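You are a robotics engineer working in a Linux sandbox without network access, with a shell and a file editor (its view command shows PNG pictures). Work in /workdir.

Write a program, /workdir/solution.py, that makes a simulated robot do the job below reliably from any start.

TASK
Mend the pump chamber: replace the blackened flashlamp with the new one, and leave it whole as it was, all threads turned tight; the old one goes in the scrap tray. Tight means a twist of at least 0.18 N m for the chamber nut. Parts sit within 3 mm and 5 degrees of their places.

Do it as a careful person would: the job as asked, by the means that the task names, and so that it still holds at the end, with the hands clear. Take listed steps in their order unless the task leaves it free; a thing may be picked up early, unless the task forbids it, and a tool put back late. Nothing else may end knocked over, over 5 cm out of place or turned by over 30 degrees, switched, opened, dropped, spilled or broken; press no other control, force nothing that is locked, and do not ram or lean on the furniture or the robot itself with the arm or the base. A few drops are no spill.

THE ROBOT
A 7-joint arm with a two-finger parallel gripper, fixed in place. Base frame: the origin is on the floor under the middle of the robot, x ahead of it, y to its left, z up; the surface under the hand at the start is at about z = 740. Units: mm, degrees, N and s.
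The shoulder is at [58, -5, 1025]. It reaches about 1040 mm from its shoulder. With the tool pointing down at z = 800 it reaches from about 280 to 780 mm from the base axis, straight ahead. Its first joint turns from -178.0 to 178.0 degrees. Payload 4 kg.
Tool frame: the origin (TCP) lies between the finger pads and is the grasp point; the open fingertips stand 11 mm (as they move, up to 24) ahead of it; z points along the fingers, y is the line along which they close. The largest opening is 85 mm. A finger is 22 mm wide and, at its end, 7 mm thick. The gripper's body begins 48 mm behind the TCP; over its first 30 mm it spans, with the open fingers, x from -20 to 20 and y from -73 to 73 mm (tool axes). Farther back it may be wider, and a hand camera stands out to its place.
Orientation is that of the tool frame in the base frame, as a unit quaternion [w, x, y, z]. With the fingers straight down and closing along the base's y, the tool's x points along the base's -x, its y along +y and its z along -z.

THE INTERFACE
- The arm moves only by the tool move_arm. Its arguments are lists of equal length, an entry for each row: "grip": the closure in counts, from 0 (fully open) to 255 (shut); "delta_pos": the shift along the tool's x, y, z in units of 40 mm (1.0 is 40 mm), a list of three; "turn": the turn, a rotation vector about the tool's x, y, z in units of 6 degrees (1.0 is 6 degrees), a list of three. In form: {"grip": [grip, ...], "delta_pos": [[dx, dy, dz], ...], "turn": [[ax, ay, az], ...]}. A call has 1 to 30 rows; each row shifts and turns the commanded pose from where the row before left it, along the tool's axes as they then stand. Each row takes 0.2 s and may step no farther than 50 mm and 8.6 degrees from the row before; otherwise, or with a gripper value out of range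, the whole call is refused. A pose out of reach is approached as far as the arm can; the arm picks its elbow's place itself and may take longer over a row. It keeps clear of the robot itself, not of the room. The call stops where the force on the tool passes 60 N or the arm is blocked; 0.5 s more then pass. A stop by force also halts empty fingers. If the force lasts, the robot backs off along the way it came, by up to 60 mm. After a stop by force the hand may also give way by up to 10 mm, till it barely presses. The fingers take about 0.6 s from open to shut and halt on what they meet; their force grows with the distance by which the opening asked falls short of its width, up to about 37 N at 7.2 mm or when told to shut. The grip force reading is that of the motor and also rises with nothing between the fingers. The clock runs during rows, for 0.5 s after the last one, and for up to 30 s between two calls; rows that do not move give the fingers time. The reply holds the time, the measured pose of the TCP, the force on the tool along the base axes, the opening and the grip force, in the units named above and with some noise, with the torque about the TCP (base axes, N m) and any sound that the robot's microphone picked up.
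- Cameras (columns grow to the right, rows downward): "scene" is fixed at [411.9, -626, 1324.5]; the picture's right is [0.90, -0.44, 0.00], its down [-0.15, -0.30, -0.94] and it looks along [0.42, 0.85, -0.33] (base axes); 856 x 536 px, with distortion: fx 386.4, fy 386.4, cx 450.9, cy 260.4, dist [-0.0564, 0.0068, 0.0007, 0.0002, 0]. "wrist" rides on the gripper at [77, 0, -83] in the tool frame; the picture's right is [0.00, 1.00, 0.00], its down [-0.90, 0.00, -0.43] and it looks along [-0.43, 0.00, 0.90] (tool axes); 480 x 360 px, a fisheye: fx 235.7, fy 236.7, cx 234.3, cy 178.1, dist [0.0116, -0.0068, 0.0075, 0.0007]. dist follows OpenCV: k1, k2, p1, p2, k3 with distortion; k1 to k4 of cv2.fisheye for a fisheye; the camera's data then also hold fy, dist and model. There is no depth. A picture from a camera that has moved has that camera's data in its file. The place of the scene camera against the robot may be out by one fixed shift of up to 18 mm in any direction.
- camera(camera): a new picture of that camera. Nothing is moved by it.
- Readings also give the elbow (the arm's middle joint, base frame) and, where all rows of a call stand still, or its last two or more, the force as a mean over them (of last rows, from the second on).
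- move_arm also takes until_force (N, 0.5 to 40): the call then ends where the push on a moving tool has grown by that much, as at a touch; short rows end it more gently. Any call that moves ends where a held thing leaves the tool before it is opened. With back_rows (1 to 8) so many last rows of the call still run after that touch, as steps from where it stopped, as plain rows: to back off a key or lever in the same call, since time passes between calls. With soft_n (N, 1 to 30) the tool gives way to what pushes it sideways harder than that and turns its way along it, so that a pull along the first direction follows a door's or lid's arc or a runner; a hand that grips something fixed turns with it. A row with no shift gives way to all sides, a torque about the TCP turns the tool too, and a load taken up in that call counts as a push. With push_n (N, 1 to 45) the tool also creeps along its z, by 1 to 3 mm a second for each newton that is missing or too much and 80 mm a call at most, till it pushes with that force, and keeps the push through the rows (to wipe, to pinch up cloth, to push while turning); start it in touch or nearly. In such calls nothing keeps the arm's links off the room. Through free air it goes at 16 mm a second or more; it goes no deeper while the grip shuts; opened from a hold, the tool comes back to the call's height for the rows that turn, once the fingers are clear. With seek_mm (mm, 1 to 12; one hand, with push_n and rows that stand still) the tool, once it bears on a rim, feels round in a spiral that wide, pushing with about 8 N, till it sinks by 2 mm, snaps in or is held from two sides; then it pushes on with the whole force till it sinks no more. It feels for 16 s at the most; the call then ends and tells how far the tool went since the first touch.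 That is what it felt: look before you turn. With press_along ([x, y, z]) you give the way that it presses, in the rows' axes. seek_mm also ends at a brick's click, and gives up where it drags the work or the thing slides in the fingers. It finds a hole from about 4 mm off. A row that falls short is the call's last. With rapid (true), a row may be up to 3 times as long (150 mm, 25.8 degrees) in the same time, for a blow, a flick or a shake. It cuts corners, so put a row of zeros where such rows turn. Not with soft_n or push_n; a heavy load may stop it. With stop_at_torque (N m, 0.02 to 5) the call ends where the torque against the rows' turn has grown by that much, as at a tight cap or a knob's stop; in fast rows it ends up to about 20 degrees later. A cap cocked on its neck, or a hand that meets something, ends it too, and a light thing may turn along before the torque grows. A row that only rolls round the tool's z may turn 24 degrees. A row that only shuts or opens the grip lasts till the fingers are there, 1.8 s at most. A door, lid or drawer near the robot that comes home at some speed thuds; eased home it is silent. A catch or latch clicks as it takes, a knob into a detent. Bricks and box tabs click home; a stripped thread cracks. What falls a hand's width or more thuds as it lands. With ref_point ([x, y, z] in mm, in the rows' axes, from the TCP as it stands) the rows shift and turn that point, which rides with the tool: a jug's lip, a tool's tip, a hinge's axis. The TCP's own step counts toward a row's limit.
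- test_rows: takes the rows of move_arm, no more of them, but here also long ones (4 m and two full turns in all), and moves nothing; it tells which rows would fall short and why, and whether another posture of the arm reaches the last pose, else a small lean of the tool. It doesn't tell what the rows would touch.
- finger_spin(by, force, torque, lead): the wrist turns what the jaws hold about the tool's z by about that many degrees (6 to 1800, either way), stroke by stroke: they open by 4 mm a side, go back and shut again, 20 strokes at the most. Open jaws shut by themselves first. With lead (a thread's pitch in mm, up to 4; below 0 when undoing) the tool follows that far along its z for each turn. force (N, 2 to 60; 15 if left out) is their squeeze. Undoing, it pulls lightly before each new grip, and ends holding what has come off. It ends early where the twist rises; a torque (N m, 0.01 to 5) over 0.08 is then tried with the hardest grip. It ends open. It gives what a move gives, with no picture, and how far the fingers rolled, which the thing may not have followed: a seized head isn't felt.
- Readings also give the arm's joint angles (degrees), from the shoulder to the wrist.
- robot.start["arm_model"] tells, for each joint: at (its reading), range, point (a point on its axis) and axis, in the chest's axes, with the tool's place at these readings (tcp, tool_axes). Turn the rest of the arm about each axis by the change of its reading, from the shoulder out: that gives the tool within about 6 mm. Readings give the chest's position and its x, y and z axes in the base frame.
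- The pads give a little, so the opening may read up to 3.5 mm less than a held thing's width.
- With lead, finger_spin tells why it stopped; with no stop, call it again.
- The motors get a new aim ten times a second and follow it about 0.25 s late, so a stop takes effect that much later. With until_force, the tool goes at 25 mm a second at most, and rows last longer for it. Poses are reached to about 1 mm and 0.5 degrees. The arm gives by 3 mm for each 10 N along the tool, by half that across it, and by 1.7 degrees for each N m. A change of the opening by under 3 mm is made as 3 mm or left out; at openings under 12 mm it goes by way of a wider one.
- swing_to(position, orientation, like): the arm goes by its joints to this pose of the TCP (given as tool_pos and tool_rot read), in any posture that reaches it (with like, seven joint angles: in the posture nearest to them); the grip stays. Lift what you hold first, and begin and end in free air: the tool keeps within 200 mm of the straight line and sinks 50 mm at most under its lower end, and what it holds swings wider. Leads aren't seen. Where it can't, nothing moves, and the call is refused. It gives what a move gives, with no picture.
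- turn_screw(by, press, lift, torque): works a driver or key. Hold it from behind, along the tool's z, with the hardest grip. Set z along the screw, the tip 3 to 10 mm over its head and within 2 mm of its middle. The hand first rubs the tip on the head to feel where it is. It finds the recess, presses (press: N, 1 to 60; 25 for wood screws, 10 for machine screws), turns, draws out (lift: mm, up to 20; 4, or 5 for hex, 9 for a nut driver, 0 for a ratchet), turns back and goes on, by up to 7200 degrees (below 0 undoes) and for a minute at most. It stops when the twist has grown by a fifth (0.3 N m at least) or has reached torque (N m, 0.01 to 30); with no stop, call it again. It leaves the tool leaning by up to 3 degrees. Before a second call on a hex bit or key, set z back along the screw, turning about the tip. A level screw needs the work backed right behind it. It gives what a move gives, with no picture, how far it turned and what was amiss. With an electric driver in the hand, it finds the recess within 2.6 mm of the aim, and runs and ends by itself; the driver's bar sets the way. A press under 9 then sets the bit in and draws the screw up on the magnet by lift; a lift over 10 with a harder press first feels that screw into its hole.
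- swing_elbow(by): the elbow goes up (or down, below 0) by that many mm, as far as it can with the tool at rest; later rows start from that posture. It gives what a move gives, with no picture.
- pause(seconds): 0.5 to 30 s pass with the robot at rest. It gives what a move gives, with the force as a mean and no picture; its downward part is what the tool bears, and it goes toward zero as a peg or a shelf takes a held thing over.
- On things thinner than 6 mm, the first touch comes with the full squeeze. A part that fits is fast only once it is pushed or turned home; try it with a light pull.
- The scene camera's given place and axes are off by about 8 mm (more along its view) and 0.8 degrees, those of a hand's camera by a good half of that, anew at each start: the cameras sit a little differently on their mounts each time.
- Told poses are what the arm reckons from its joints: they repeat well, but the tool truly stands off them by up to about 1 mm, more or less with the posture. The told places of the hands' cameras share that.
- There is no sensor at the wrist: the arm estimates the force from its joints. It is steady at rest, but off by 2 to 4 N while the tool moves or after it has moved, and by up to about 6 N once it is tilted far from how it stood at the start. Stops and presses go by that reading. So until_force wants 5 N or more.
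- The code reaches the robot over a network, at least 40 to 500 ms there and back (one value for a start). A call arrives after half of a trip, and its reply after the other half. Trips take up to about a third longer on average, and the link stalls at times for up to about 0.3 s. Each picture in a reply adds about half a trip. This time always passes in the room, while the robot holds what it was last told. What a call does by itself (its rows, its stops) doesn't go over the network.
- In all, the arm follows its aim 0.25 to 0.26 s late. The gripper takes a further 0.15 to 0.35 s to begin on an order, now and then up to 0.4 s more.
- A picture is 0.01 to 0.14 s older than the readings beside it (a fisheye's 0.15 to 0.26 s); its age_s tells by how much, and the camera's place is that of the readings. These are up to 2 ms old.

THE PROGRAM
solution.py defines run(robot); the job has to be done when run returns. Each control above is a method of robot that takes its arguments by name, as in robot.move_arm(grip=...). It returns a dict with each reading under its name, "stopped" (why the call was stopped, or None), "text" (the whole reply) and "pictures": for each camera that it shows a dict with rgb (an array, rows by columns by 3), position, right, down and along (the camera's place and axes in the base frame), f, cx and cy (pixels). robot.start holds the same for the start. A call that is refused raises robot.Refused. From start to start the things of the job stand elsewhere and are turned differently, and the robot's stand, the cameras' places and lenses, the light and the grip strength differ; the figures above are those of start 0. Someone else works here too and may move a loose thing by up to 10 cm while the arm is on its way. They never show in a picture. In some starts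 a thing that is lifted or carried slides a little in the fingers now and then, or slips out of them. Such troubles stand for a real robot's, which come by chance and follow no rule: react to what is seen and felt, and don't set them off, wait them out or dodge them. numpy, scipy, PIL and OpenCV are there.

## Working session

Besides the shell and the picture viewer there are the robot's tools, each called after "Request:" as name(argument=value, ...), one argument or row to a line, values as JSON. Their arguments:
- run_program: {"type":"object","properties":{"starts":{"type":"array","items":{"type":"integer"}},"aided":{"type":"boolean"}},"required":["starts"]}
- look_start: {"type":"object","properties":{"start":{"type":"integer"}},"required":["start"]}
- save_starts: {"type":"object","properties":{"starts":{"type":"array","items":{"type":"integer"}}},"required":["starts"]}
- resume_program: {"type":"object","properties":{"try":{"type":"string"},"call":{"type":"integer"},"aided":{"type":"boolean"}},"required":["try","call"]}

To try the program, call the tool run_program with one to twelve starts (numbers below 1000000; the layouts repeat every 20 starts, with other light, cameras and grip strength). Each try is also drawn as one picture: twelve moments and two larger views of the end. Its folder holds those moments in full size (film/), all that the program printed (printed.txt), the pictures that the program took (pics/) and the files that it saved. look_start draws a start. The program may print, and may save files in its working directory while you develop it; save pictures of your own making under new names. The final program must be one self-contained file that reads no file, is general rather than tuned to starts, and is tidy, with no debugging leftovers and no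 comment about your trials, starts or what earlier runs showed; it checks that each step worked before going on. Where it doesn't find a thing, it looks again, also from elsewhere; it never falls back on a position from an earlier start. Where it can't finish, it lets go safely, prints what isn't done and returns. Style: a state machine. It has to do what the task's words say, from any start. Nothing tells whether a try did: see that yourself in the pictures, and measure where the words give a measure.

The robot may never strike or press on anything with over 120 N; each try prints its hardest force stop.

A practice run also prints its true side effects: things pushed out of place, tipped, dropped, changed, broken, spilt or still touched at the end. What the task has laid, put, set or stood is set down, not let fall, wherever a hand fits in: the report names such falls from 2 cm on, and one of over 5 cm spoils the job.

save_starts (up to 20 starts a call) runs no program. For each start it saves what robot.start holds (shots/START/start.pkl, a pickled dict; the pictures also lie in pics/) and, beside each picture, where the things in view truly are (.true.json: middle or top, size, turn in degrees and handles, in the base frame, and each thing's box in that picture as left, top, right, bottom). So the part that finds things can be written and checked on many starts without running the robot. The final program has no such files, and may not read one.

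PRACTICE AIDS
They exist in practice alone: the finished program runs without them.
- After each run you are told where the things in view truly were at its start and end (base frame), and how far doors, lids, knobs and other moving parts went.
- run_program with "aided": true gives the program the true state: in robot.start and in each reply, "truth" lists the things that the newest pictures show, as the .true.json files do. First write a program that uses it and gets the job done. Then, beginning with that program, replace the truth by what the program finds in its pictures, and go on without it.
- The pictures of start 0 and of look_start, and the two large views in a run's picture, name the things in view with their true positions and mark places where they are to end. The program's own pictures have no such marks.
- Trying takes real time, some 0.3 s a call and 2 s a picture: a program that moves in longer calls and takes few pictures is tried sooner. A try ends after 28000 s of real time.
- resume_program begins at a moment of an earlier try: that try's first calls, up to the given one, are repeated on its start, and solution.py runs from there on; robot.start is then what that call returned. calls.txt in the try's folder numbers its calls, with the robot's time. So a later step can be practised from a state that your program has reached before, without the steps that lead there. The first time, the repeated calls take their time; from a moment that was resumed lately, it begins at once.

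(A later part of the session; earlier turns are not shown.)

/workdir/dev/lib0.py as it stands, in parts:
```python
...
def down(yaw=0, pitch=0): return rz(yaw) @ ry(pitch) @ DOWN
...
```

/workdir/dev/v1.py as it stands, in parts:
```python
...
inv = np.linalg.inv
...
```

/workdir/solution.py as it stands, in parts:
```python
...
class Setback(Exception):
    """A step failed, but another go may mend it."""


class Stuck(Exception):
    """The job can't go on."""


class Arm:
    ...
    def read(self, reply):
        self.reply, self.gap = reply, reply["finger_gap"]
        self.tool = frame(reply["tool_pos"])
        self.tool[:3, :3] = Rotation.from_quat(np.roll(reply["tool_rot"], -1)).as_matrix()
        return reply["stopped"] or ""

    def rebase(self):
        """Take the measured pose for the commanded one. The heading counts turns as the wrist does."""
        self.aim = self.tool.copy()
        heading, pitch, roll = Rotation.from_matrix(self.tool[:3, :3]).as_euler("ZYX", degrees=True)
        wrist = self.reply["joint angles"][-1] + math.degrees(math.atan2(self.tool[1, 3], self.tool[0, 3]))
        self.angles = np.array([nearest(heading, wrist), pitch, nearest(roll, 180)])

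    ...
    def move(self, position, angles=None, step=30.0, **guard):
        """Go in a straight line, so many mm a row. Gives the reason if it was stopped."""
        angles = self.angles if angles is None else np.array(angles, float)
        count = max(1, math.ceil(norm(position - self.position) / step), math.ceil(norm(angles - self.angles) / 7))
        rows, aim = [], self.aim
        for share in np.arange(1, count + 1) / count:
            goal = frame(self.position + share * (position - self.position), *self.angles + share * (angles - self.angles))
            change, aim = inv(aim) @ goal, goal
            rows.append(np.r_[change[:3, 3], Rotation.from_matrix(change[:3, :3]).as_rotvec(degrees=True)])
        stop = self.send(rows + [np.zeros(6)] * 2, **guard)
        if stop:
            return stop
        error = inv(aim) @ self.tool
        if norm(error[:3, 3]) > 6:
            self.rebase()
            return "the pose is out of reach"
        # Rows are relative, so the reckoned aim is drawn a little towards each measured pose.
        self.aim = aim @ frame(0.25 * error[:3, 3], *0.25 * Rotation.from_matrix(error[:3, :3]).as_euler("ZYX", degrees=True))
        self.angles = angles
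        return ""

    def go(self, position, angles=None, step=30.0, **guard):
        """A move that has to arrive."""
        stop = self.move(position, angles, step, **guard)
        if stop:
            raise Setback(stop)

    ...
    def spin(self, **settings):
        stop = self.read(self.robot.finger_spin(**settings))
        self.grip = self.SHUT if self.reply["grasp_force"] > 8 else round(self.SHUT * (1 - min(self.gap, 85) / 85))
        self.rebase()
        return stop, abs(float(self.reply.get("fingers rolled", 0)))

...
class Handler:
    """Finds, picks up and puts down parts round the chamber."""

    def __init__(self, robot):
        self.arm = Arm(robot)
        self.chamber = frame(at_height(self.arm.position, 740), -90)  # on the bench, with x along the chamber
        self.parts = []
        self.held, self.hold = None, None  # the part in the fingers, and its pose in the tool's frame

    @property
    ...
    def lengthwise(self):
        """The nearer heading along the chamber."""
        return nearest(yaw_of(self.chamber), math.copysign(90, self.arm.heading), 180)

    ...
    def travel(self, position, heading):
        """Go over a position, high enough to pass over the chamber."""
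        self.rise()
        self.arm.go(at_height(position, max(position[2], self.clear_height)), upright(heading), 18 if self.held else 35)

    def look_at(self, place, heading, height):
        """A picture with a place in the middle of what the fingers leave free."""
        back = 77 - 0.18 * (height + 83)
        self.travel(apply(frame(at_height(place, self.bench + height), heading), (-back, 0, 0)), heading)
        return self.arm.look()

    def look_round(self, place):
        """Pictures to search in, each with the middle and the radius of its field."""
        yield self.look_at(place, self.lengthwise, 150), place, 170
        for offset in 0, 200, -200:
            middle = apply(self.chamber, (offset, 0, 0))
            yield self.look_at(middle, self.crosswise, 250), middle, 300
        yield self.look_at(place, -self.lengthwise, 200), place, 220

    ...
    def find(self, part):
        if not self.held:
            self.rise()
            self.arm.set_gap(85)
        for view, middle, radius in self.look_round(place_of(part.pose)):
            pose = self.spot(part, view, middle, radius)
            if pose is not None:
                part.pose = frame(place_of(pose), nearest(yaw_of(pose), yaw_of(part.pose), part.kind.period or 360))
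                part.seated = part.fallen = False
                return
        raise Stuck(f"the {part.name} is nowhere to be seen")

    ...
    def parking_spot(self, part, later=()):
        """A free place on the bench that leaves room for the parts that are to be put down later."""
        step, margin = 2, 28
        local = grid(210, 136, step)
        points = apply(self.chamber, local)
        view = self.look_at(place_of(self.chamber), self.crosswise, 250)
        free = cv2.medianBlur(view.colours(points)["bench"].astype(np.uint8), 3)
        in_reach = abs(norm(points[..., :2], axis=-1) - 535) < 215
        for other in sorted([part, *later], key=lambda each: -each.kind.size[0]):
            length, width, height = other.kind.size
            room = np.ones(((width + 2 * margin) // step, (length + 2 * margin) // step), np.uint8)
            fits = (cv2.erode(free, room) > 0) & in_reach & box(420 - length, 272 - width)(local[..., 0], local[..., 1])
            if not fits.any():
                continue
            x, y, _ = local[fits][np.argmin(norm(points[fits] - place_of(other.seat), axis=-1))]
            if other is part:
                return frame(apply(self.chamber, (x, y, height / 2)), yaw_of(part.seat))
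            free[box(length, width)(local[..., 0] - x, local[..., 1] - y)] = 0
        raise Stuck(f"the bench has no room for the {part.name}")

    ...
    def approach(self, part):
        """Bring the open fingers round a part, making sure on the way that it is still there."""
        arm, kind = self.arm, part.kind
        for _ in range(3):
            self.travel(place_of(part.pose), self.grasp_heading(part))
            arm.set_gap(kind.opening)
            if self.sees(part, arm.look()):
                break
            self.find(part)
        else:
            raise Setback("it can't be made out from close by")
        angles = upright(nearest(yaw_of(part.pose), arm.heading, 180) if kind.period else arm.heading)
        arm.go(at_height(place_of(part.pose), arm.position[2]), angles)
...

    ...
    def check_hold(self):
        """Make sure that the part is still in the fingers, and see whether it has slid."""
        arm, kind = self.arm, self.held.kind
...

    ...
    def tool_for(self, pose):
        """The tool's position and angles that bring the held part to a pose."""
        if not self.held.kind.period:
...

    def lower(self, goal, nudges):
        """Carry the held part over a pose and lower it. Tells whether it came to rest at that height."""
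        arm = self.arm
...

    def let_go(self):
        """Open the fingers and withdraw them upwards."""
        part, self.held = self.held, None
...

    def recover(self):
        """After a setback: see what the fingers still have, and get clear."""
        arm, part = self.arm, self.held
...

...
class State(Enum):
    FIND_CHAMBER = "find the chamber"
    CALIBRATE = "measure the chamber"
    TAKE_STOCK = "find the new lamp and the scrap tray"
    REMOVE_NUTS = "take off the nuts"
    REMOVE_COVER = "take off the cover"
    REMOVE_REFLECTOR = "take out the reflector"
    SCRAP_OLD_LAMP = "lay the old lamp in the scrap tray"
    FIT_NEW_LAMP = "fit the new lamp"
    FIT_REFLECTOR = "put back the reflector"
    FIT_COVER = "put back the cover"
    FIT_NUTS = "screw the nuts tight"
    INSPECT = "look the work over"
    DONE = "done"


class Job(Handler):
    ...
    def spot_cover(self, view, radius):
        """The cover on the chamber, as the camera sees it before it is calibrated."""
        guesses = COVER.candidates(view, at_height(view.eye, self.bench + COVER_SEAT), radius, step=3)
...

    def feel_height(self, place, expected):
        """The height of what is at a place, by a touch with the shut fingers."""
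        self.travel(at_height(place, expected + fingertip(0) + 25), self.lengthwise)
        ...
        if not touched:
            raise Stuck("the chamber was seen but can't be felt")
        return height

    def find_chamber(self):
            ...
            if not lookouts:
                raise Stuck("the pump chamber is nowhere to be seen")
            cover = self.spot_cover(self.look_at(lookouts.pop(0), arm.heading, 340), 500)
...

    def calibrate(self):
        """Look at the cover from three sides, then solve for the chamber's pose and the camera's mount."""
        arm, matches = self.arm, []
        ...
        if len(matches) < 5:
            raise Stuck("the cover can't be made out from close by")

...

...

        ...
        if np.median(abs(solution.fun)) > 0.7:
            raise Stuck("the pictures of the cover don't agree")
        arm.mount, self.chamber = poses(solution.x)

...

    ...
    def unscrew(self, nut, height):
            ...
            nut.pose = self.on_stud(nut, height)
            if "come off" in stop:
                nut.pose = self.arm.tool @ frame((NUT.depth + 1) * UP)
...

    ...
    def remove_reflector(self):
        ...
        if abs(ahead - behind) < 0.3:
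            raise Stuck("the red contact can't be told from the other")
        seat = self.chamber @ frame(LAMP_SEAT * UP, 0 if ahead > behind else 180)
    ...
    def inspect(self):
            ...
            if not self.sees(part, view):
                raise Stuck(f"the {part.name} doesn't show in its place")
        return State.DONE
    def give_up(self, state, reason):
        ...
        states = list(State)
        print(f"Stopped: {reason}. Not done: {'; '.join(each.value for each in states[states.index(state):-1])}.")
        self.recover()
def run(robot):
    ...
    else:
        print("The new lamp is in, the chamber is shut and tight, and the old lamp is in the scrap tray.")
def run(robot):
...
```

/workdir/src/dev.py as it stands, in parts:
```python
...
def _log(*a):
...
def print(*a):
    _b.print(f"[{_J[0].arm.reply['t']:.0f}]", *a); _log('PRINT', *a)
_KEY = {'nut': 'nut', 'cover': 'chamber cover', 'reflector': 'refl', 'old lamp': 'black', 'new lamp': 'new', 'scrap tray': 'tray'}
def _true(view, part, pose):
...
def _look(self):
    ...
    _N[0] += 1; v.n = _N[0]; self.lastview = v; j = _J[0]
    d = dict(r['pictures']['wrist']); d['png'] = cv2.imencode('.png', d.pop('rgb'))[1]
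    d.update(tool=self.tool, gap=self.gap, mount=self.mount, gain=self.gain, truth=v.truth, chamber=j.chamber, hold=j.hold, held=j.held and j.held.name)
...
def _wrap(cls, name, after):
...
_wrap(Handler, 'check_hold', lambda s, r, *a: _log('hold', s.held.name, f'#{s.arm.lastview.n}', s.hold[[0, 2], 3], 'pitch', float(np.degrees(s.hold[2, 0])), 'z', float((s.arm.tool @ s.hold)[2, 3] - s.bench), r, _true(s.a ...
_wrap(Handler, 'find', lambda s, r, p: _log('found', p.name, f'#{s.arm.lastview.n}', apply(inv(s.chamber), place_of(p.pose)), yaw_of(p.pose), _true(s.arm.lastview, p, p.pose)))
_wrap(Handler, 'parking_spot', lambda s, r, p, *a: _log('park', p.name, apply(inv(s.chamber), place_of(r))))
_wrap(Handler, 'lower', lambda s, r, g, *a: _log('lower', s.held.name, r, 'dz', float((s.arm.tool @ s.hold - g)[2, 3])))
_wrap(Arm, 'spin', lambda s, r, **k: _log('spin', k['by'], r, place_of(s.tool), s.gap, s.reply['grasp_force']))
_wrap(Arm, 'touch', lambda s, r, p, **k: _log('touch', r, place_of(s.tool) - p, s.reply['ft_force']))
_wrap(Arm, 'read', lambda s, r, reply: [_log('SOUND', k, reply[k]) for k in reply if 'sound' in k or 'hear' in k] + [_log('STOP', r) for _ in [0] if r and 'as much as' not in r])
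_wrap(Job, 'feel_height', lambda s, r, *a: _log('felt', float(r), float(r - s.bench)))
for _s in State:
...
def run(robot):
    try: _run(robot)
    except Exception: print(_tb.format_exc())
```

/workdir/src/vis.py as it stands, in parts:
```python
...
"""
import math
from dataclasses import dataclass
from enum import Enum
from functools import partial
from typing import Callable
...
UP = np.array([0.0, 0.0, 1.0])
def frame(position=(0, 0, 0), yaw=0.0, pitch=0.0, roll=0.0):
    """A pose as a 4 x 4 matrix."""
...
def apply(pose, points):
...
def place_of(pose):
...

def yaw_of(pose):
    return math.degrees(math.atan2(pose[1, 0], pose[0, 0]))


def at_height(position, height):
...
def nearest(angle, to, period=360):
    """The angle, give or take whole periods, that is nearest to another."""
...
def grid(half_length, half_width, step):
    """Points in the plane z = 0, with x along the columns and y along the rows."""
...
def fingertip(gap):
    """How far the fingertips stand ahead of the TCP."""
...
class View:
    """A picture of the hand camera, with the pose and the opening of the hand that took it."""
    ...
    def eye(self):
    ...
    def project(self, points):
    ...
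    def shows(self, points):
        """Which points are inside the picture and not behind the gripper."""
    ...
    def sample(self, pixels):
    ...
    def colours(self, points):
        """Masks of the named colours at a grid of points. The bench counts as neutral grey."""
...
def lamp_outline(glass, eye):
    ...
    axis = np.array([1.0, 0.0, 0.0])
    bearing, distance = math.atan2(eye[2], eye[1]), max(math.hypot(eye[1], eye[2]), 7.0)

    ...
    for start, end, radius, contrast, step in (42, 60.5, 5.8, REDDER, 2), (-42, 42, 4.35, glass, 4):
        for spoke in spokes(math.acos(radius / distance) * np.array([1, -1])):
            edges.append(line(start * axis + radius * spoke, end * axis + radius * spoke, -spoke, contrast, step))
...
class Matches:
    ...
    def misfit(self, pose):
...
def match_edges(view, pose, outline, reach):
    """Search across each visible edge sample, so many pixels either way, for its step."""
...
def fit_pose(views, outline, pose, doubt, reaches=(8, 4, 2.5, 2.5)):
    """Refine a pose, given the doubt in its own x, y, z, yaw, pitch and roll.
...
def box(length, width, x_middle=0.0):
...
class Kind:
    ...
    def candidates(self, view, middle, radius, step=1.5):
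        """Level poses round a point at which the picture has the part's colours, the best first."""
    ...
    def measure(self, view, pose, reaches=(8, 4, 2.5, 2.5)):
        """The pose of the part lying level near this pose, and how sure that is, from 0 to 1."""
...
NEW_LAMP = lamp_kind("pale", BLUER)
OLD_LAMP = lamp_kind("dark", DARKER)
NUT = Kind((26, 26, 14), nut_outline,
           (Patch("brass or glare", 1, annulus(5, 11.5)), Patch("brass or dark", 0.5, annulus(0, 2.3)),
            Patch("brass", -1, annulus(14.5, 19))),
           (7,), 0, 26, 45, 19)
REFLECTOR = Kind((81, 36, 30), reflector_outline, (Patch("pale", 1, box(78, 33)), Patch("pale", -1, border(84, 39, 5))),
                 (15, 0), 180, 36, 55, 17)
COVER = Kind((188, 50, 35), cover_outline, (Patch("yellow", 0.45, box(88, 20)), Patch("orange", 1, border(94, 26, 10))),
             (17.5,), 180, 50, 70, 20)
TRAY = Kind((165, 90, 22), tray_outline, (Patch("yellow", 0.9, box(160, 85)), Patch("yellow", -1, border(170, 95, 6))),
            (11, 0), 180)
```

```bash
cd /workdir && cp src/ctl.py src/ctl_v1.py && cat > src/ctl.py <<'E'


@dataclass(eq=False)
class Part:
    name: str
    kind: Kind
    pose: np.ndarray         # where it was last seen
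    seat: np.ndarray = None  # where it goes in the chamber
    seated: bool = False


# ---------------------------------------------------------------------------------- the arm

class Setback(Exception):
    """A step failed, but another go may mend it."""


class Stuck(Exception):
    """The job can't go on."""


def upright(heading):
    """The angles of the tool pointing down. Its heading is the bearing of its x, where the camera is."""
    return heading, 0.0, 180.0


def tool_angles(tool, heading_near):
    heading, pitch, roll = angles_of(tool)
    return np.array([nearest(heading, heading_near), pitch, nearest(roll, 180)])


class Arm:
    """Moves the tool to poses in the base frame, and takes pictures with the hand camera."""

    SHUT = 255

    def __init__(self, robot):
        self.robot = robot
        self.mount, self.gain = np.eye(4), np.ones(3)  # the camera's corrections: pose and white balance
        self.grip = 0
        self.read(robot.start)
        self.rebase()

    def read(self, reply):
        self.reply, self.gap = reply, reply["finger_gap"]
        self.tool = frame(reply["tool_pos"])
        self.tool[:3, :3] = Rotation.from_quat(np.roll(reply["tool_rot"], -1)).as_matrix()
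        return reply["stopped"] or ""

    def rebase(self):
        """Take the measured pose for the commanded one. The heading counts turns as the wrist does."""
        wrist = self.reply["joint angles"][-1] + math.degrees(math.atan2(self.tool[1, 3], self.tool[0, 3]))
        self.aim, self.angles = self.tool.copy(), tool_angles(self.tool, wrist)

    @property
    def position(self):
        return place_of(self.aim)

    @property
    def heading(self):
        return self.angles[0]

    @property
    def twist(self):
        return self.reply["torque"][2]

    def send(self, rows, **guard):
        for first in range(0, len(rows), 30):
            batch = np.array(rows[first:first + 30])
            stop = self.read(self.robot.move_arm(grip=[self.grip] * len(batch), delta_pos=(batch[:, :3] / 40).tolist(),
                                                 turn=(batch[:, 3:] / 6).tolist(), **guard))
            if stop:
                self.rebase()
                return stop
        return ""

    def move(self, position, angles=None, step=30.0, **guard):
        """Go in a straight line, so many mm a row. Gives the reason if it was stopped."""
        angles = self.angles if angles is None else np.array(angles, float)
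        shift, turn = position - self.position, angles - self.angles
        count = max(1, math.ceil(norm(shift) / step), math.ceil(norm(turn) / 7))
        rows, aim = [], self.aim
        for share in np.arange(1, count + 1) / count:
            goal = frame(self.position + share * shift, *self.angles + share * turn)
            change, aim = inv(aim) @ goal, goal
            rows.append(np.r_[place_of(change), Rotation.from_matrix(change[:3, :3]).as_rotvec(degrees=True)])
        stop = self.send(rows + [np.zeros(6)] * 2, **guard)
        if stop:
            return stop
        error = inv(aim) @ self.tool
        if norm(place_of(error)) > 6 or norm(angles_of(error)) > 4:
            self.rebase()
            return "the pose is out of reach"
        # Rows are relative, so the reckoned aim is drawn a little towards each measured pose.
        self.aim, self.angles = aim @ frame(place_of(error) / 4, *angles_of(error) / 4), angles
        return ""

    def go(self, position, angles=None, step=30.0, **guard):
        """A move that has to arrive."""
        stop = self.move(position, angles, step, **guard)
        if stop:
            raise Setback(stop)

    def touch(self, position, step):
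        """Creep towards a position and come to rest. Tells whether something was in the way."""
        stop = self.move(position, step=step, until_force=6)
        self.rest()
        return bool(stop)

    def rest(self, rows=3):
        self.send([np.zeros(6)] * rows)

    def counts(self, gap):
        return round(self.SHUT * max(1 - gap / 85, 0))

    def set_gap(self, gap):
        self.grip = self.counts(gap)
        self.rest()

    def spin(self, **settings):
        """Gives the reason if it was stopped, and how far the fingers rolled."""
        stop = self.read(self.robot.finger_spin(**settings))
        self.grip = self.SHUT if self.reply["grasp_force"] > 8 else self.counts(self.gap)
        self.rebase()
        return stop, abs(float(self.reply.get("fingers rolled", 0)))

    def view(self, reply):
        return View(reply["pictures"]["wrist"], self.tool, self.gap, self.mount, self.gain)

    def look(self):
        return self.view(self.robot.camera(camera="wrist"))


# ---------------------------------------------------------------------------------- handling

CLEARANCE = 88      # over the bench, of the fingertips or of what they carry
SURE = 0.72         # the least sureness for a part on the bench
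FAIRLY_SURE = 0.35  # the same against the colours of the chamber or the tray
NUDGES = ((0, 0), (0, 0), (0.8, 0), (-0.8, 0), (0, 0.8), (0, -0.8), (1.6, 0), (-1.6, 0))


class Handler:
    """Finds, picks up and puts down parts round the chamber."""

    def __init__(self, robot):
        self.arm = Arm(robot)
        self.chamber = frame(at_height(self.arm.position, 740), -90)  # on the bench, with x along the chamber
        self.parts = []
        self.held, self.hold = None, None  # the part in the fingers, and its pose in the tool's frame

    @property
    def bench(self):
        return self.chamber[2, 3]

    @property
    def lengthwise(self):
        """The nearer heading along the chamber."""
        return nearest(yaw_of(self.chamber), 90 if self.arm.heading > 10 else -90, 180)

    @property
    def crosswise(self):
        return nearest(yaw_of(self.chamber) + 90, 0, 180)

    @property
    def clear_height(self):
        hanging = self.hold[2, 3] + self.held.kind.size[2] / 2 if self.held else 0
        return self.bench + CLEARANCE + max(hanging, fingertip(0))

    def rise(self):
        if self.arm.position[2] < self.clear_height - 2:
            self.arm.go(at_height(self.arm.position, self.clear_height), step=10)

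    def travel(self, position, heading):
        """Go over a position, high enough to pass over the chamber."""
        self.rise()
        self.arm.go(at_height(position, max(position[2], self.clear_height)), upright(heading), 18 if self.held else 35)

    # Finding

    def look_at(self, place, heading, height):
        """A picture with a place in the middle of what the fingers leave free."""
        back = 77 - 0.18 * (height + 83)
        self.travel(apply(frame(at_height(place, self.bench + height), heading), (-back, 0, 0)), heading)
        if self.arm.grip and not self.held:
            self.arm.set_gap(85)
        return self.arm.look()

    def look_round(self, place):
        """Pictures to search in, each with the middle and the radius of its field."""
        yield self.look_at(place, self.lengthwise, 150), place, 170
        for offset in 0, 200, -200:
            middle = apply(self.chamber, (offset, 0, 0))
            yield self.look_at(middle, self.crosswise, 250), middle, 300
        yield self.look_at(place, -self.lengthwise, 200), place, 220

    def is_twin(self, part, pose):
        """Whether another part of the same kind is known to be at this pose."""
        return any(norm((other.pose - pose)[:2, 3]) < 20 for other in self.parts
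                   if other.kind is part.kind and other is not part)

    def spot(self, part, view, middle, radius):
        """The pose at which a picture best shows the part lying on the bench, if it does."""
        kind, best, best_merit = part.kind, None, 0.55
        for guess, colour_score in kind.candidates(view, at_height(middle, self.bench + kind.size[2] / 2), radius):
            pose, sureness = kind.measure(view, guess)
            if sureness > SURE and sureness * colour_score > best_merit and not self.is_twin(part, pose):
                best, best_merit = pose, sureness * colour_score
        return best

    def note_found(self, part, pose, view):
        """Take up a new pose. A round part's x is set so that the fingers have the most room."""
        def room(yaw):
            local = grid(14, 36, 2)
            free = view.colours(apply(frame(at_height(place_of(pose), self.bench), yaw), local))["bench"]
            return round(free[abs(local[..., 1]) > 20].mean(), 1)

        if part.kind.period:
            yaw = nearest(yaw_of(pose), yaw_of(part.pose), part.kind.period)
        else:
            yaw = max(yaw_of(self.chamber) + np.array([0, 30, -30, 60, -60, 90]), key=room)
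        part.pose, part.seated = pose @ frame(yaw=yaw - yaw_of(pose)), False

    def find(self, part):
        """Search the bench for a part."""
        for view, middle, radius in self.look_round(place_of(part.pose)):
            pose = self.spot(part, view, middle, radius)
            if pose is not None:
                return self.note_found(part, pose, view)
        raise Stuck(f"the {part.name} is nowhere to be seen")

    def find_again(self, part):
        self.find(part)

    def sees(self, part, view):
        """Whether a picture shows the part about where it was. Its pose is brought up to date."""
        pose, sureness = part.kind.measure(view, part.pose)
        on_bench = part.pose[2, 3] - part.kind.size[2] / 2 < self.bench + 2
        if sureness < (SURE if on_bench else FAIRLY_SURE) or distance(pose, part.pose) > (3 if part.seated else 6):
            return False
        if sureness > SURE and (part.kind is NUT or not part.seated):
            part.pose = pose
        return True

    def parking_spot(self, part, later=()):
        """A free place on the bench, if possible away from its front edge, that leaves room for later parts."""
        step = 2
        local = grid(240, 160, step)
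        x, y, points = local[..., 0], local[..., 1], apply(self.chamber, local)
        views = [self.look_at(place_of(self.chamber) - (back, 0, 0), self.crosswise, 250) for back in (85, 0)]
        free = cv2.medianBlur(np.any([view.colours(points)["bench"] for view in views], axis=0).astype(np.uint8), 3)
        in_reach = abs(norm(points[..., :2], axis=-1) - 540) < 220
        for other in sorted([part, *later], key=lambda each: -each.kind.size[0]):
            length, width, height = other.kind.size
            roomy, tight = (cv2.erode(free, np.ones(((width + spare) // step, (length + spare) // step), np.uint8)) > 0
                            for spare in (56, 42))
            fits = tight & in_reach & box(420 - length, 260 - width)(x, y)
            if not fits.any():
                continue
            cost = norm(points - place_of(other.seat), axis=-1) - 0.3 * points[..., 0] + 200 * ~roomy
            spot = local[fits][np.argmin(cost[fits])]
            if other is part:
                return frame(apply(self.chamber, spot + height / 2 * UP), yaw_of(part.seat))
            free[box(length, width)(x - spot[0], y - spot[1])] = 0
        raise Setback(f"the bench has no room for the {part.name}")

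    # Picking up

    def grasp_for(self, part):
        """The tool's position and angles: along the part, with the camera off the back of the bench."""
        heading = nearest(yaw_of(part.pose), -10, 180)
        if apply(frame(place_of(part.pose), heading), (77, 0, 0))[0] > self.chamber[0, 3] + 160:
            heading -= math.copysign(180, heading)
        tool = part.pose @ frame(part.kind.depth * UP, heading - yaw_of(part.pose), roll=180)
        return place_of(tool), tool_angles(tool, heading)

    def approach(self, part):
        """Bring the open fingers round a part, making sure on the way that it is still there."""
        arm = self.arm
        for _ in range(3):
            self.travel(place_of(part.pose), self.grasp_for(part)[1][0])
            arm.set_gap(part.kind.opening)
            if self.sees(part, arm.look()):
                break
            self.find_again(part)
        else:
            raise Setback(f"the {part.name} can't be made out from close by")
        position, angles = self.grasp_for(part)
        arm.go(position + (arm.position - position)[2] * part.pose[:3, 2], angles)
        arm.go(position, step=3, until_force=8)
        if not self.sees(part, arm.look()):
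            raise Setback(f"the {part.name} is no longer between the fingers")

    def hold_on(self, part):
        """The pose of a part in the fingers that have shut on it. They centre it and square it up."""
        if abs(self.arm.gap - part.kind.thickness) > 3.5:
            raise Setback(f"the fingers did not shut on the {part.name}")
        x, _, z = place_of(inv(self.arm.tool) @ part.pose)
        backwards = part.kind.period and part.pose[:3, 0] @ self.arm.tool[:3, 0] < 0
        return frame((x, 0, z), 180 * bool(backwards), roll=180)

    def pick_up(self, part):
        self.approach(part)
        self.arm.set_gap(0)
        if not part.seated:
            self.sees(part, self.arm.look())
        hold = self.hold_on(part)
        self.arm.go(self.arm.position + 12 * UP, step=2, until_force=15)
        self.held, self.hold, part.seated = part, hold, False

    def check_hold(self):
        """Make sure that the part is still in the fingers, and see whether it has slid."""
        arm, kind = self.arm, self.held.kind
        if arm.gap < kind.thickness - 3.5:
            raise Setback(f"the {self.held.name} slipped out of the fingers")
        view, pose = arm.look(), arm.tool @ self.hold
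        unmoved = match_edges(view, pose, kind.outline, 2.5).confirmed(pose)
        doubt = (4, 0, 4, 0, 3 * (kind.period == 180), 0)
        fits = [fit_pose([view], kind.outline, pose @ frame(slide), doubt)
                for slide in ((0, 0, 0), (0, 0, -4), (0, 0, -8), (5, 0, 0), (-5, 0, 0))]
        pose, confirmed = max(fits, key=lambda fit: fit[1])
        if confirmed > max(unmoved + 0.15, 0.45):
            self.hold = inv(arm.tool) @ pose

    # Putting down

    def tool_for(self, pose):
        """The tool's position and angles that bring the held part to a pose."""
        tool = pose @ inv(self.hold)
        return place_of(tool), tool_angles(tool, 0)

    def lower(self, goal, nudges=NUDGES[:1]):
        """Carry the held part over a pose and lower it. Tells whether it came to rest at that height."""
        arm = self.arm
        self.rise()
        self.check_hold()
        position, angles = self.tool_for(goal)
        self.travel(position, angles[0])
        headroom = (self.held.kind.size[2] + 2) * UP
        for nudge in nudges:
            self.check_hold()
            position, angles = self.tool_for(goal @ frame((*nudge, 0)))
            if not arm.move(position + headroom, angles, step=3, until_force=8):
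                arm.touch(position - 7 * UP, step=1.2)
            self.check_hold()
            if abs((arm.tool @ self.hold - goal)[2, 3]) < 2.2:
                return True
            arm.go(at_height(arm.position, max(arm.position[2], position[2] + headroom[2])), step=5)
        return False

    def let_go(self):
        """Open the fingers and withdraw them upwards."""
        part, self.held = self.held, None
        part.pose = self.arm.tool @ self.hold
        self.arm.set_gap(part.kind.thickness + 14)
        self.arm.go(self.arm.position + 25 * UP, step=6)
        self.travel(self.arm.position, self.arm.heading)

    def set_aside(self):
        if self.lower(self.parking_spot(self.held)):
            self.let_go()

    def transfer(self, part, goal):
        """Move a part to a pose, and see that it is there."""
        seating = goal is part.seat
        if not self.held:
            self.pick_up(part)
        if not self.lower(goal, NUDGES if seating else NUDGES[:1]):
            if seating:
                self.set_aside()
            raise Setback(f"the {part.name} would not go down into its place")
        self.let_go()
        part.pose, part.seated = goal, seating
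        if not self.sees(part, self.arm.look()):
            raise Setback(f"the {part.name} doesn't lie where it was put")

    def recover(self):
        """After a setback: see what the fingers still have, and get clear."""
        arm, part = self.arm, self.held
        arm.rest(6)
        if part and arm.gap < part.kind.thickness - 3.5:
            part.pose, self.held = arm.tool @ self.hold, None
        elif not part and arm.grip == arm.SHUT and arm.gap > 3:
            arm.set_gap(arm.gap + 14)
        arm.move(at_height(arm.position, max(arm.position[2], self.clear_height)), step=10)


# ---------------------------------------------------------------------------------- the job

# Heights over the bench.
COVER_TOP, COVER_SEAT, REFLECTOR_SEAT, LAMP_SEAT, NUT_LOOSE, NUT_HOME, TRAY_FLOOR = 61, 43.5, 39, 40, 74, 68, 4
STUD = 81     # from the chamber's middle
PITCH = 1.0
TIGHT = 0.18  # N m
GOES = 6      # at any one state


class State(Enum):
    FIND_CHAMBER = "find the chamber"
    CALIBRATE = "measure the chamber"
    TAKE_STOCK = "find the new lamp and the scrap tray"
    REMOVE_NUT = "take off the nuts"
    REMOVE_COVER = "take off the cover"
    REMOVE_REFLECTOR = "take out the reflector"
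    READ_POLARITY = "find the red contact"
    SCRAP_OLD_LAMP = "lay the old lamp in the scrap tray"
    FIT_NEW_LAMP = "fit the new lamp"
    FIT_REFLECTOR = "put back the reflector"
    FIT_COVER = "put back the cover"
    SET_NUT = "set the nuts on their studs"
    RUN_DOWN_NUT = "screw the nuts down"
    TIGHTEN_NUTS = "turn the nuts tight"
    INSPECT = "look the work over"
    DONE = "done"


class Job(Handler):
    """The states. Each has a method of its name that returns the next state, and may be run again after a setback."""

    def add_part(self, name, kind, place):
        seat = self.chamber @ frame(place)
        self.parts.append(Part(name, kind, seat, seat, seated=True))
        return self.parts[-1]

    def spot_cover(self, view, radius):
        """The cover on the chamber, as the camera sees it before it is calibrated."""
        guesses = COVER.candidates(view, at_height(view.eye, self.bench + COVER_SEAT), radius, step=3)
        doubt = (15, 15, 15, 5, 0.5, 0.5)
        fits = [fit_pose([view], cover_outline, guess, doubt, (16, 8, 4, 2.5)) for guess, _ in guesses]
        pose, confirmed = max(fits, key=lambda fit: fit[1], default=(None, 0))
        return pose if confirmed > 0.6 else None

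    def feel_height(self, place, expected):
        """The height of what is at a place, by a touch with the shut fingers."""
        self.travel(at_height(place, expected + fingertip(0) + 25), self.lengthwise)
        self.arm.set_gap(0)
        touched = self.arm.touch(at_height(place, expected + fingertip(0) - 20), step=1.5)
        height = self.arm.tool[2, 3] - fingertip(0)
        self.arm.go(self.arm.position + 25 * UP, step=10)
        if not touched:
            raise Setback("the chamber was seen but can't be felt")
        return height

    def feel_nut(self, nut):
        """How high a nut on its stud is over the bench."""
        half = NUT.size[2] / 2
        height = self.feel_height(place_of(nut.pose), self.bench + NUT_HOME + half) - half
        nut.pose = frame(at_height(place_of(nut.pose), height), yaw_of(nut.seat))
        return height - self.bench

    def turn_nut(self, nut, rise):
        """Screw the nut between the fingers so far up its stud, or down if that is negative."""
        arm, way, turns = self.arm, math.copysign(1, rise), abs(rise) / PITCH
        for _ in range(6):
            arm.go(place_of(nut.pose) + (NUT.depth + 1) * UP, upright(self.crosswise))
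            stop, rolled = arm.spin(by=-way * 360 * min(turns, 3), force=37, lead=-way * PITCH,
                                    torque=0.8 if rise > 0 else 0.3)
            done = min(rolled / 360, turns)
            nut.pose, turns = frame(way * PITCH * done * UP) @ nut.pose, turns - done
            if "come off" in stop:
                self.held, self.hold, nut.seated = nut, frame((NUT.depth + 1) * UP, roll=180), False
            if self.held or turns < 0.1:
                return

    def unscrew(self, nut):
        """Turn a nut till it is in the fingers, or loose on the tip of its stud."""
        height = self.feel_nut(nut)
        self.approach(nut)
        if nut.seated:
            nut.seat = frame(at_height(place_of(nut.pose), self.bench + NUT_LOOSE), yaw_of(nut.seat))
            self.turn_nut(nut, max(NUT_LOOSE + 0.2 - height, 0.5))

    def tighten(self, nut):
        """Turn a nut with the hardest grip till the pads slip. Gives the twist that they then keep up."""
        arm, twists = self.arm, []
        self.approach(nut)
        position = place_of(nut.pose) + NUT.depth * UP
        for _ in range(3):
            arm.go(position, upright(self.crosswise + 27))
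            arm.set_gap(0)
            arm.go(position, upright(self.crosswise - 27))
            readings = [arm.twist]
            for _ in range(3):
                arm.rest(1)
                readings.append(arm.twist)
            arm.set_gap(NUT.thickness + 12)
            twists.append(np.mean(readings) - arm.twist)
        return np.mean(twists)

    def find_tray(self):
        """Search till the tray has been seen from right above."""
        for _ in range(3):
            before = self.tray.pose
            self.find(self.tray)
            if distance(self.tray.pose, before) < 30:
                return
        raise Setback("the scrap tray doesn't stay where it was seen")

    def find_chamber(self):
        arm = self.arm
        lookouts = [(500, 0), (500, -250), (500, 250), (650, 0)]
        cover = self.spot_cover(arm.look(), 500)
        while True:
            if cover is not None:
                self.chamber = frame(at_height(place_of(cover), self.bench), nearest(yaw_of(cover), -90, 180))
                cover = self.spot_cover(self.look_at(place_of(cover), self.lengthwise, 250), 200)
            if cover is not None:
                break
            if not lookouts:
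                raise Stuck("the pump chamber is nowhere to be seen")
            cover = self.spot_cover(self.look_at(lookouts.pop(0), arm.heading, 340), 500)
        top = self.feel_height(place_of(cover), cover[2, 3] + COVER_TOP - COVER_SEAT)
        self.chamber = frame(at_height(place_of(cover), top - COVER_TOP), nearest(yaw_of(cover), -90, 180))
        return State.CALIBRATE

    def calibrate(self):
        """Look at the cover from three sides, then solve for the chamber's pose and the camera's mount."""
        arm, matches = self.arm, []
        first, across = self.lengthwise, self.crosswise
        viewpoints = ((first, (-25, 0, 170)), (first, (0, 0, 112)),
                      (across, (-30, STUD, 125)), (across, (-30, 0, 112)), (across, (-30, -STUD, 125)),
                      (2 * across - first, (0, 0, 112)), (2 * across - first, (-25, 0, 170)))
        arm.set_gap(85)
        for heading, offset in viewpoints:
            self.travel(apply(frame(place_of(self.chamber), heading), offset), heading)
            view = arm.look()
            cover = self.spot_cover(view, 150)
            if cover is not None:
                turn = frame(yaw=180 * (cover[:3, 0] @ self.chamber[:3, 0] < 0))
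                matches.append(match_edges(view, cover @ turn, cover_outline, 2))
        if len(matches) < 6:
            raise Setback("the cover can't be made out from close by")

        def poses(values):
            return frame(values[:3], *values[3:6]), self.chamber @ frame((*values[6:8], 0), values[8])

        def errors(values):
            mount, chamber = poses(values)
            for found in matches:
                found.view.camera = found.view.told @ mount
            return np.concatenate([found.misfit(chamber @ frame(COVER_SEAT * UP)) for found in matches])

        solution = least_squares(errors, least_squares(errors, np.zeros(9)).x, loss="cauchy", f_scale=0.5)
        if np.median(abs(solution.fun)) > 0.7:
            raise Setback("the pictures of the cover don't agree")
        arm.mount, self.chamber = poses(solution.x)
        return State.TAKE_STOCK

    def take_stock(self):
        view, points = self.look_at(place_of(self.chamber), self.crosswise, 250), apply(self.chamber, grid(150, 140, 4))
        bench_colour = np.median(view.sample(view.project(points))[view.shows(points)], axis=0)
        self.arm.gain *= bench_colour[1] / bench_colour
        self.parts = []
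        self.nuts = [self.add_part("nut", NUT, (end, 0, NUT_LOOSE)) for end in (STUD, -STUD)]
        self.nuts_on, self.nuts_off, self.nuts_tight = list(self.nuts), [], []
        self.cover = self.add_part("cover", COVER, COVER_SEAT * UP)
        self.reflector = self.add_part("reflector", REFLECTOR, REFLECTOR_SEAT * UP)
        self.old_lamp = self.add_part("old lamp", OLD_LAMP, LAMP_SEAT * UP)
        self.new_lamp = Part("new lamp", NEW_LAMP, self.chamber)
        self.tray = Part("scrap tray", TRAY, self.chamber)
        self.find(self.new_lamp)
        self.find(self.tray)
        return State.REMOVE_NUT

    def remove_nut(self):
        nut, *others = self.nuts_on
        spot = self.parking_spot(nut, [*others, self.cover, self.reflector])
        if nut.seated:
            self.unscrew(nut)
        self.transfer(nut, spot)
        self.nuts_off.append(self.nuts_on.pop(0))
        return State.REMOVE_NUT if self.nuts_on else State.REMOVE_COVER

    def remove_cover(self):
        self.transfer(self.cover, self.parking_spot(self.cover, [self.reflector]))
        return State.REMOVE_REFLECTOR

    def remove_reflector(self):
        self.transfer(self.reflector, self.parking_spot(self.reflector))
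        return State.READ_POLARITY

    def read_polarity(self):
        """A lamp's red end belongs in the red contact."""
        view = self.look_at(place_of(self.chamber), self.crosswise, 150)
        contacts = [apply(self.chamber, grid(10, 9, 1) + (end, 0, LAMP_SEAT + 4)) for end in (55, -55)]
        ahead, behind = (view.colours(points)["red"].mean() for points in contacts)
        if abs(ahead - behind) < 0.3:
            raise Setback("the red contact can't be told from the other")
        seat = self.chamber @ frame(LAMP_SEAT * UP, 0 if ahead > behind else 180)
        self.old_lamp.pose = self.old_lamp.seat = self.new_lamp.seat = seat
        return State.SCRAP_OLD_LAMP

    def scrap_old_lamp(self):
        self.find_tray()
        place = at_height(place_of(self.tray.pose), self.bench + TRAY_FLOOR + OLD_LAMP.size[2] / 2)
        self.transfer(self.old_lamp, frame(place, nearest(yaw_of(self.tray.pose), yaw_of(self.old_lamp.pose), 180)))
        return State.INSPECT if self.new_lamp.seated else State.FIT_NEW_LAMP

    def fit_new_lamp(self):
        self.transfer(self.new_lamp, self.new_lamp.seat)
        return State.FIT_REFLECTOR

    def fit_reflector(self):
        self.transfer(self.reflector, self.reflector.seat)
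        return State.FIT_COVER

    def fit_cover(self):
        self.transfer(self.cover, self.cover.seat)
        return State.SET_NUT

    def set_nut(self):
        nut = self.nuts_off[0]
        self.transfer(nut, nut.seat)
        return State.RUN_DOWN_NUT

    def run_down_nut(self):
        nut = self.nuts_off[0]
        for _ in range(3):
            self.approach(nut)
            if not nut.seated:
                return State.SET_NUT
            self.turn_nut(nut, self.bench + NUT_HOME - 0.3 - nut.pose[2, 3])
            if abs(self.feel_nut(nut) - NUT_HOME) < 0.7:
                nut.pose = frame((NUT_HOME - NUT_LOOSE) * UP) @ nut.seat
                self.nuts_on.append(self.nuts_off.pop(0))
                return State.SET_NUT if self.nuts_off else State.TIGHTEN_NUTS
        print("A nut binds before it is down, so it is set on anew.")
        self.unscrew(nut)
        return State.SET_NUT

    def tighten_nuts(self):
        self.nuts_tight += [nut for nut in self.nuts if nut not in self.nuts_tight and self.tighten(nut) > TIGHT]
        if len(self.nuts_tight) < len(self.nuts):
            raise Setback("the twist on a nut reads too low")
        return State.INSPECT

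    def inspect(self):
        self.find_tray()
        lamp = self.old_lamp
        if not self.sees(lamp, self.look_at(place_of(lamp.pose), self.crosswise, 130)):
            self.find_again(lamp)
        ends = apply(inv(self.tray.pose) @ lamp.pose, [(end * OLD_LAMP.size[0] / 2, 0, 0) for end in (1, -1)])
        if (abs(ends) > np.array(TRAY.size) / 2).any():
            return State.SCRAP_OLD_LAMP
        view = self.look_at(place_of(self.chamber), self.crosswise, 200)
        for part in self.cover, *self.nuts:
            if not self.sees(part, view):
                raise Setback(f"the {part.name} doesn't show in its place")
        return State.DONE

    def give_up(self, state, reason):
        """Tell what is left, set down what the fingers hold, and get clear."""
        states = list(State)
        print(f"Stopped: {reason}. Not done: {'; '.join(each.value for each in states[states.index(state):-1])}.")
        for _ in range(3):
            with suppress(Setback, self.arm.robot.Refused):
                self.recover()
                if self.held:
                    self.set_aside()
                if not self.held:
                    return


def run(robot):
    job, state, goes = Job(robot), State.FIND_CHAMBER, Counter()
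    try:
        while state is not State.DONE:
            goes[state] += 1
            if goes[state] > GOES + 1:
                raise Stuck(f"too many goes to {state.value}")
            try:
                state = getattr(job, state.name.lower())()
            except Setback as setback:
                print(f"Another go to {state.value}: {setback}")
                job.recover()
    except (Stuck, robot.Refused) as reason:
        job.give_up(state, reason)
    else:
        print("The new lamp is in, the chamber is shut and tight, and the old lamp is in the scrap tray.")
E
python3 - <<'E'
import re
p='/workdir/src/vis.py'; s=open(p).read()
s=s.replace("import math\nfrom dataclasses","import math\nfrom collections import Counter\nfrom contextlib import suppress\nfrom dataclasses")
s=s.replace('''def yaw_of(pose):
    return math.degrees(math.atan2(pose[1, 0], pose[0, 0]))
''','''def angles_of(pose):
    return Rotation.from_matrix(pose[:3, :3]).as_euler("ZYX", degrees=True)


def yaw_of(pose):
    return math.degrees(math.atan2(pose[1, 0], pose[0, 0]))


def distance(pose, other):
    return norm(place_of(pose) - place_of(other))
''')
s=s.replace("bearing, distance = math.atan2","bearing, away = math.atan2").replace("math.acos(radius / distance)","math.acos(radius / away)")
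open(p,'w').write(s)
p='/workdir/src/dev.py'; s=open(p).read()
s=s.replace("_wrap(Job, 'feel_height'","_wrap(Job, 'tighten', lambda s, r, n: _log('tighten', float(r), _TQ[-21:]))\n_TQ = []\n_wrap(Arm, 'read', lambda s, r, reply: _TQ.append(float(reply['torque'][2])))\n_wrap(Job, 'feel_height'")
s=s.replace("_wrap(Handler, 'find', lambda s, r, p:","_wrap(Handler, 'note_found', lambda s, r, p, *a:")
s=s.replace('''    except Exception: print(_tb.format_exc())''','''    except Exception: print(_tb.format_exc())
    T = robot.camera(camera='scene').get('truth') or []
    for t in T:
        if 'centre' in t and any(k in t['name'] for k in _KEY.values()): _log('END', t['name'], apply(inv(_J[0].chamber), t['centre']), t['yaw'], t['tilt'])''')
open(p,'w').write(s)
E
cat > build.sh <<'E'
#!/bin/bash
cd /workdir; cat src/vis.py src/ctl.py "$@" > solution.py; python3 -c "import solution" && awk 'length>120{print FILENAME": "FNR" too long"}' src/vis.py src/ctl.py; rm -rf __pycache__
E
chmod +x build.sh; ./build.sh src/dev.py
```

```text
(no output)
```

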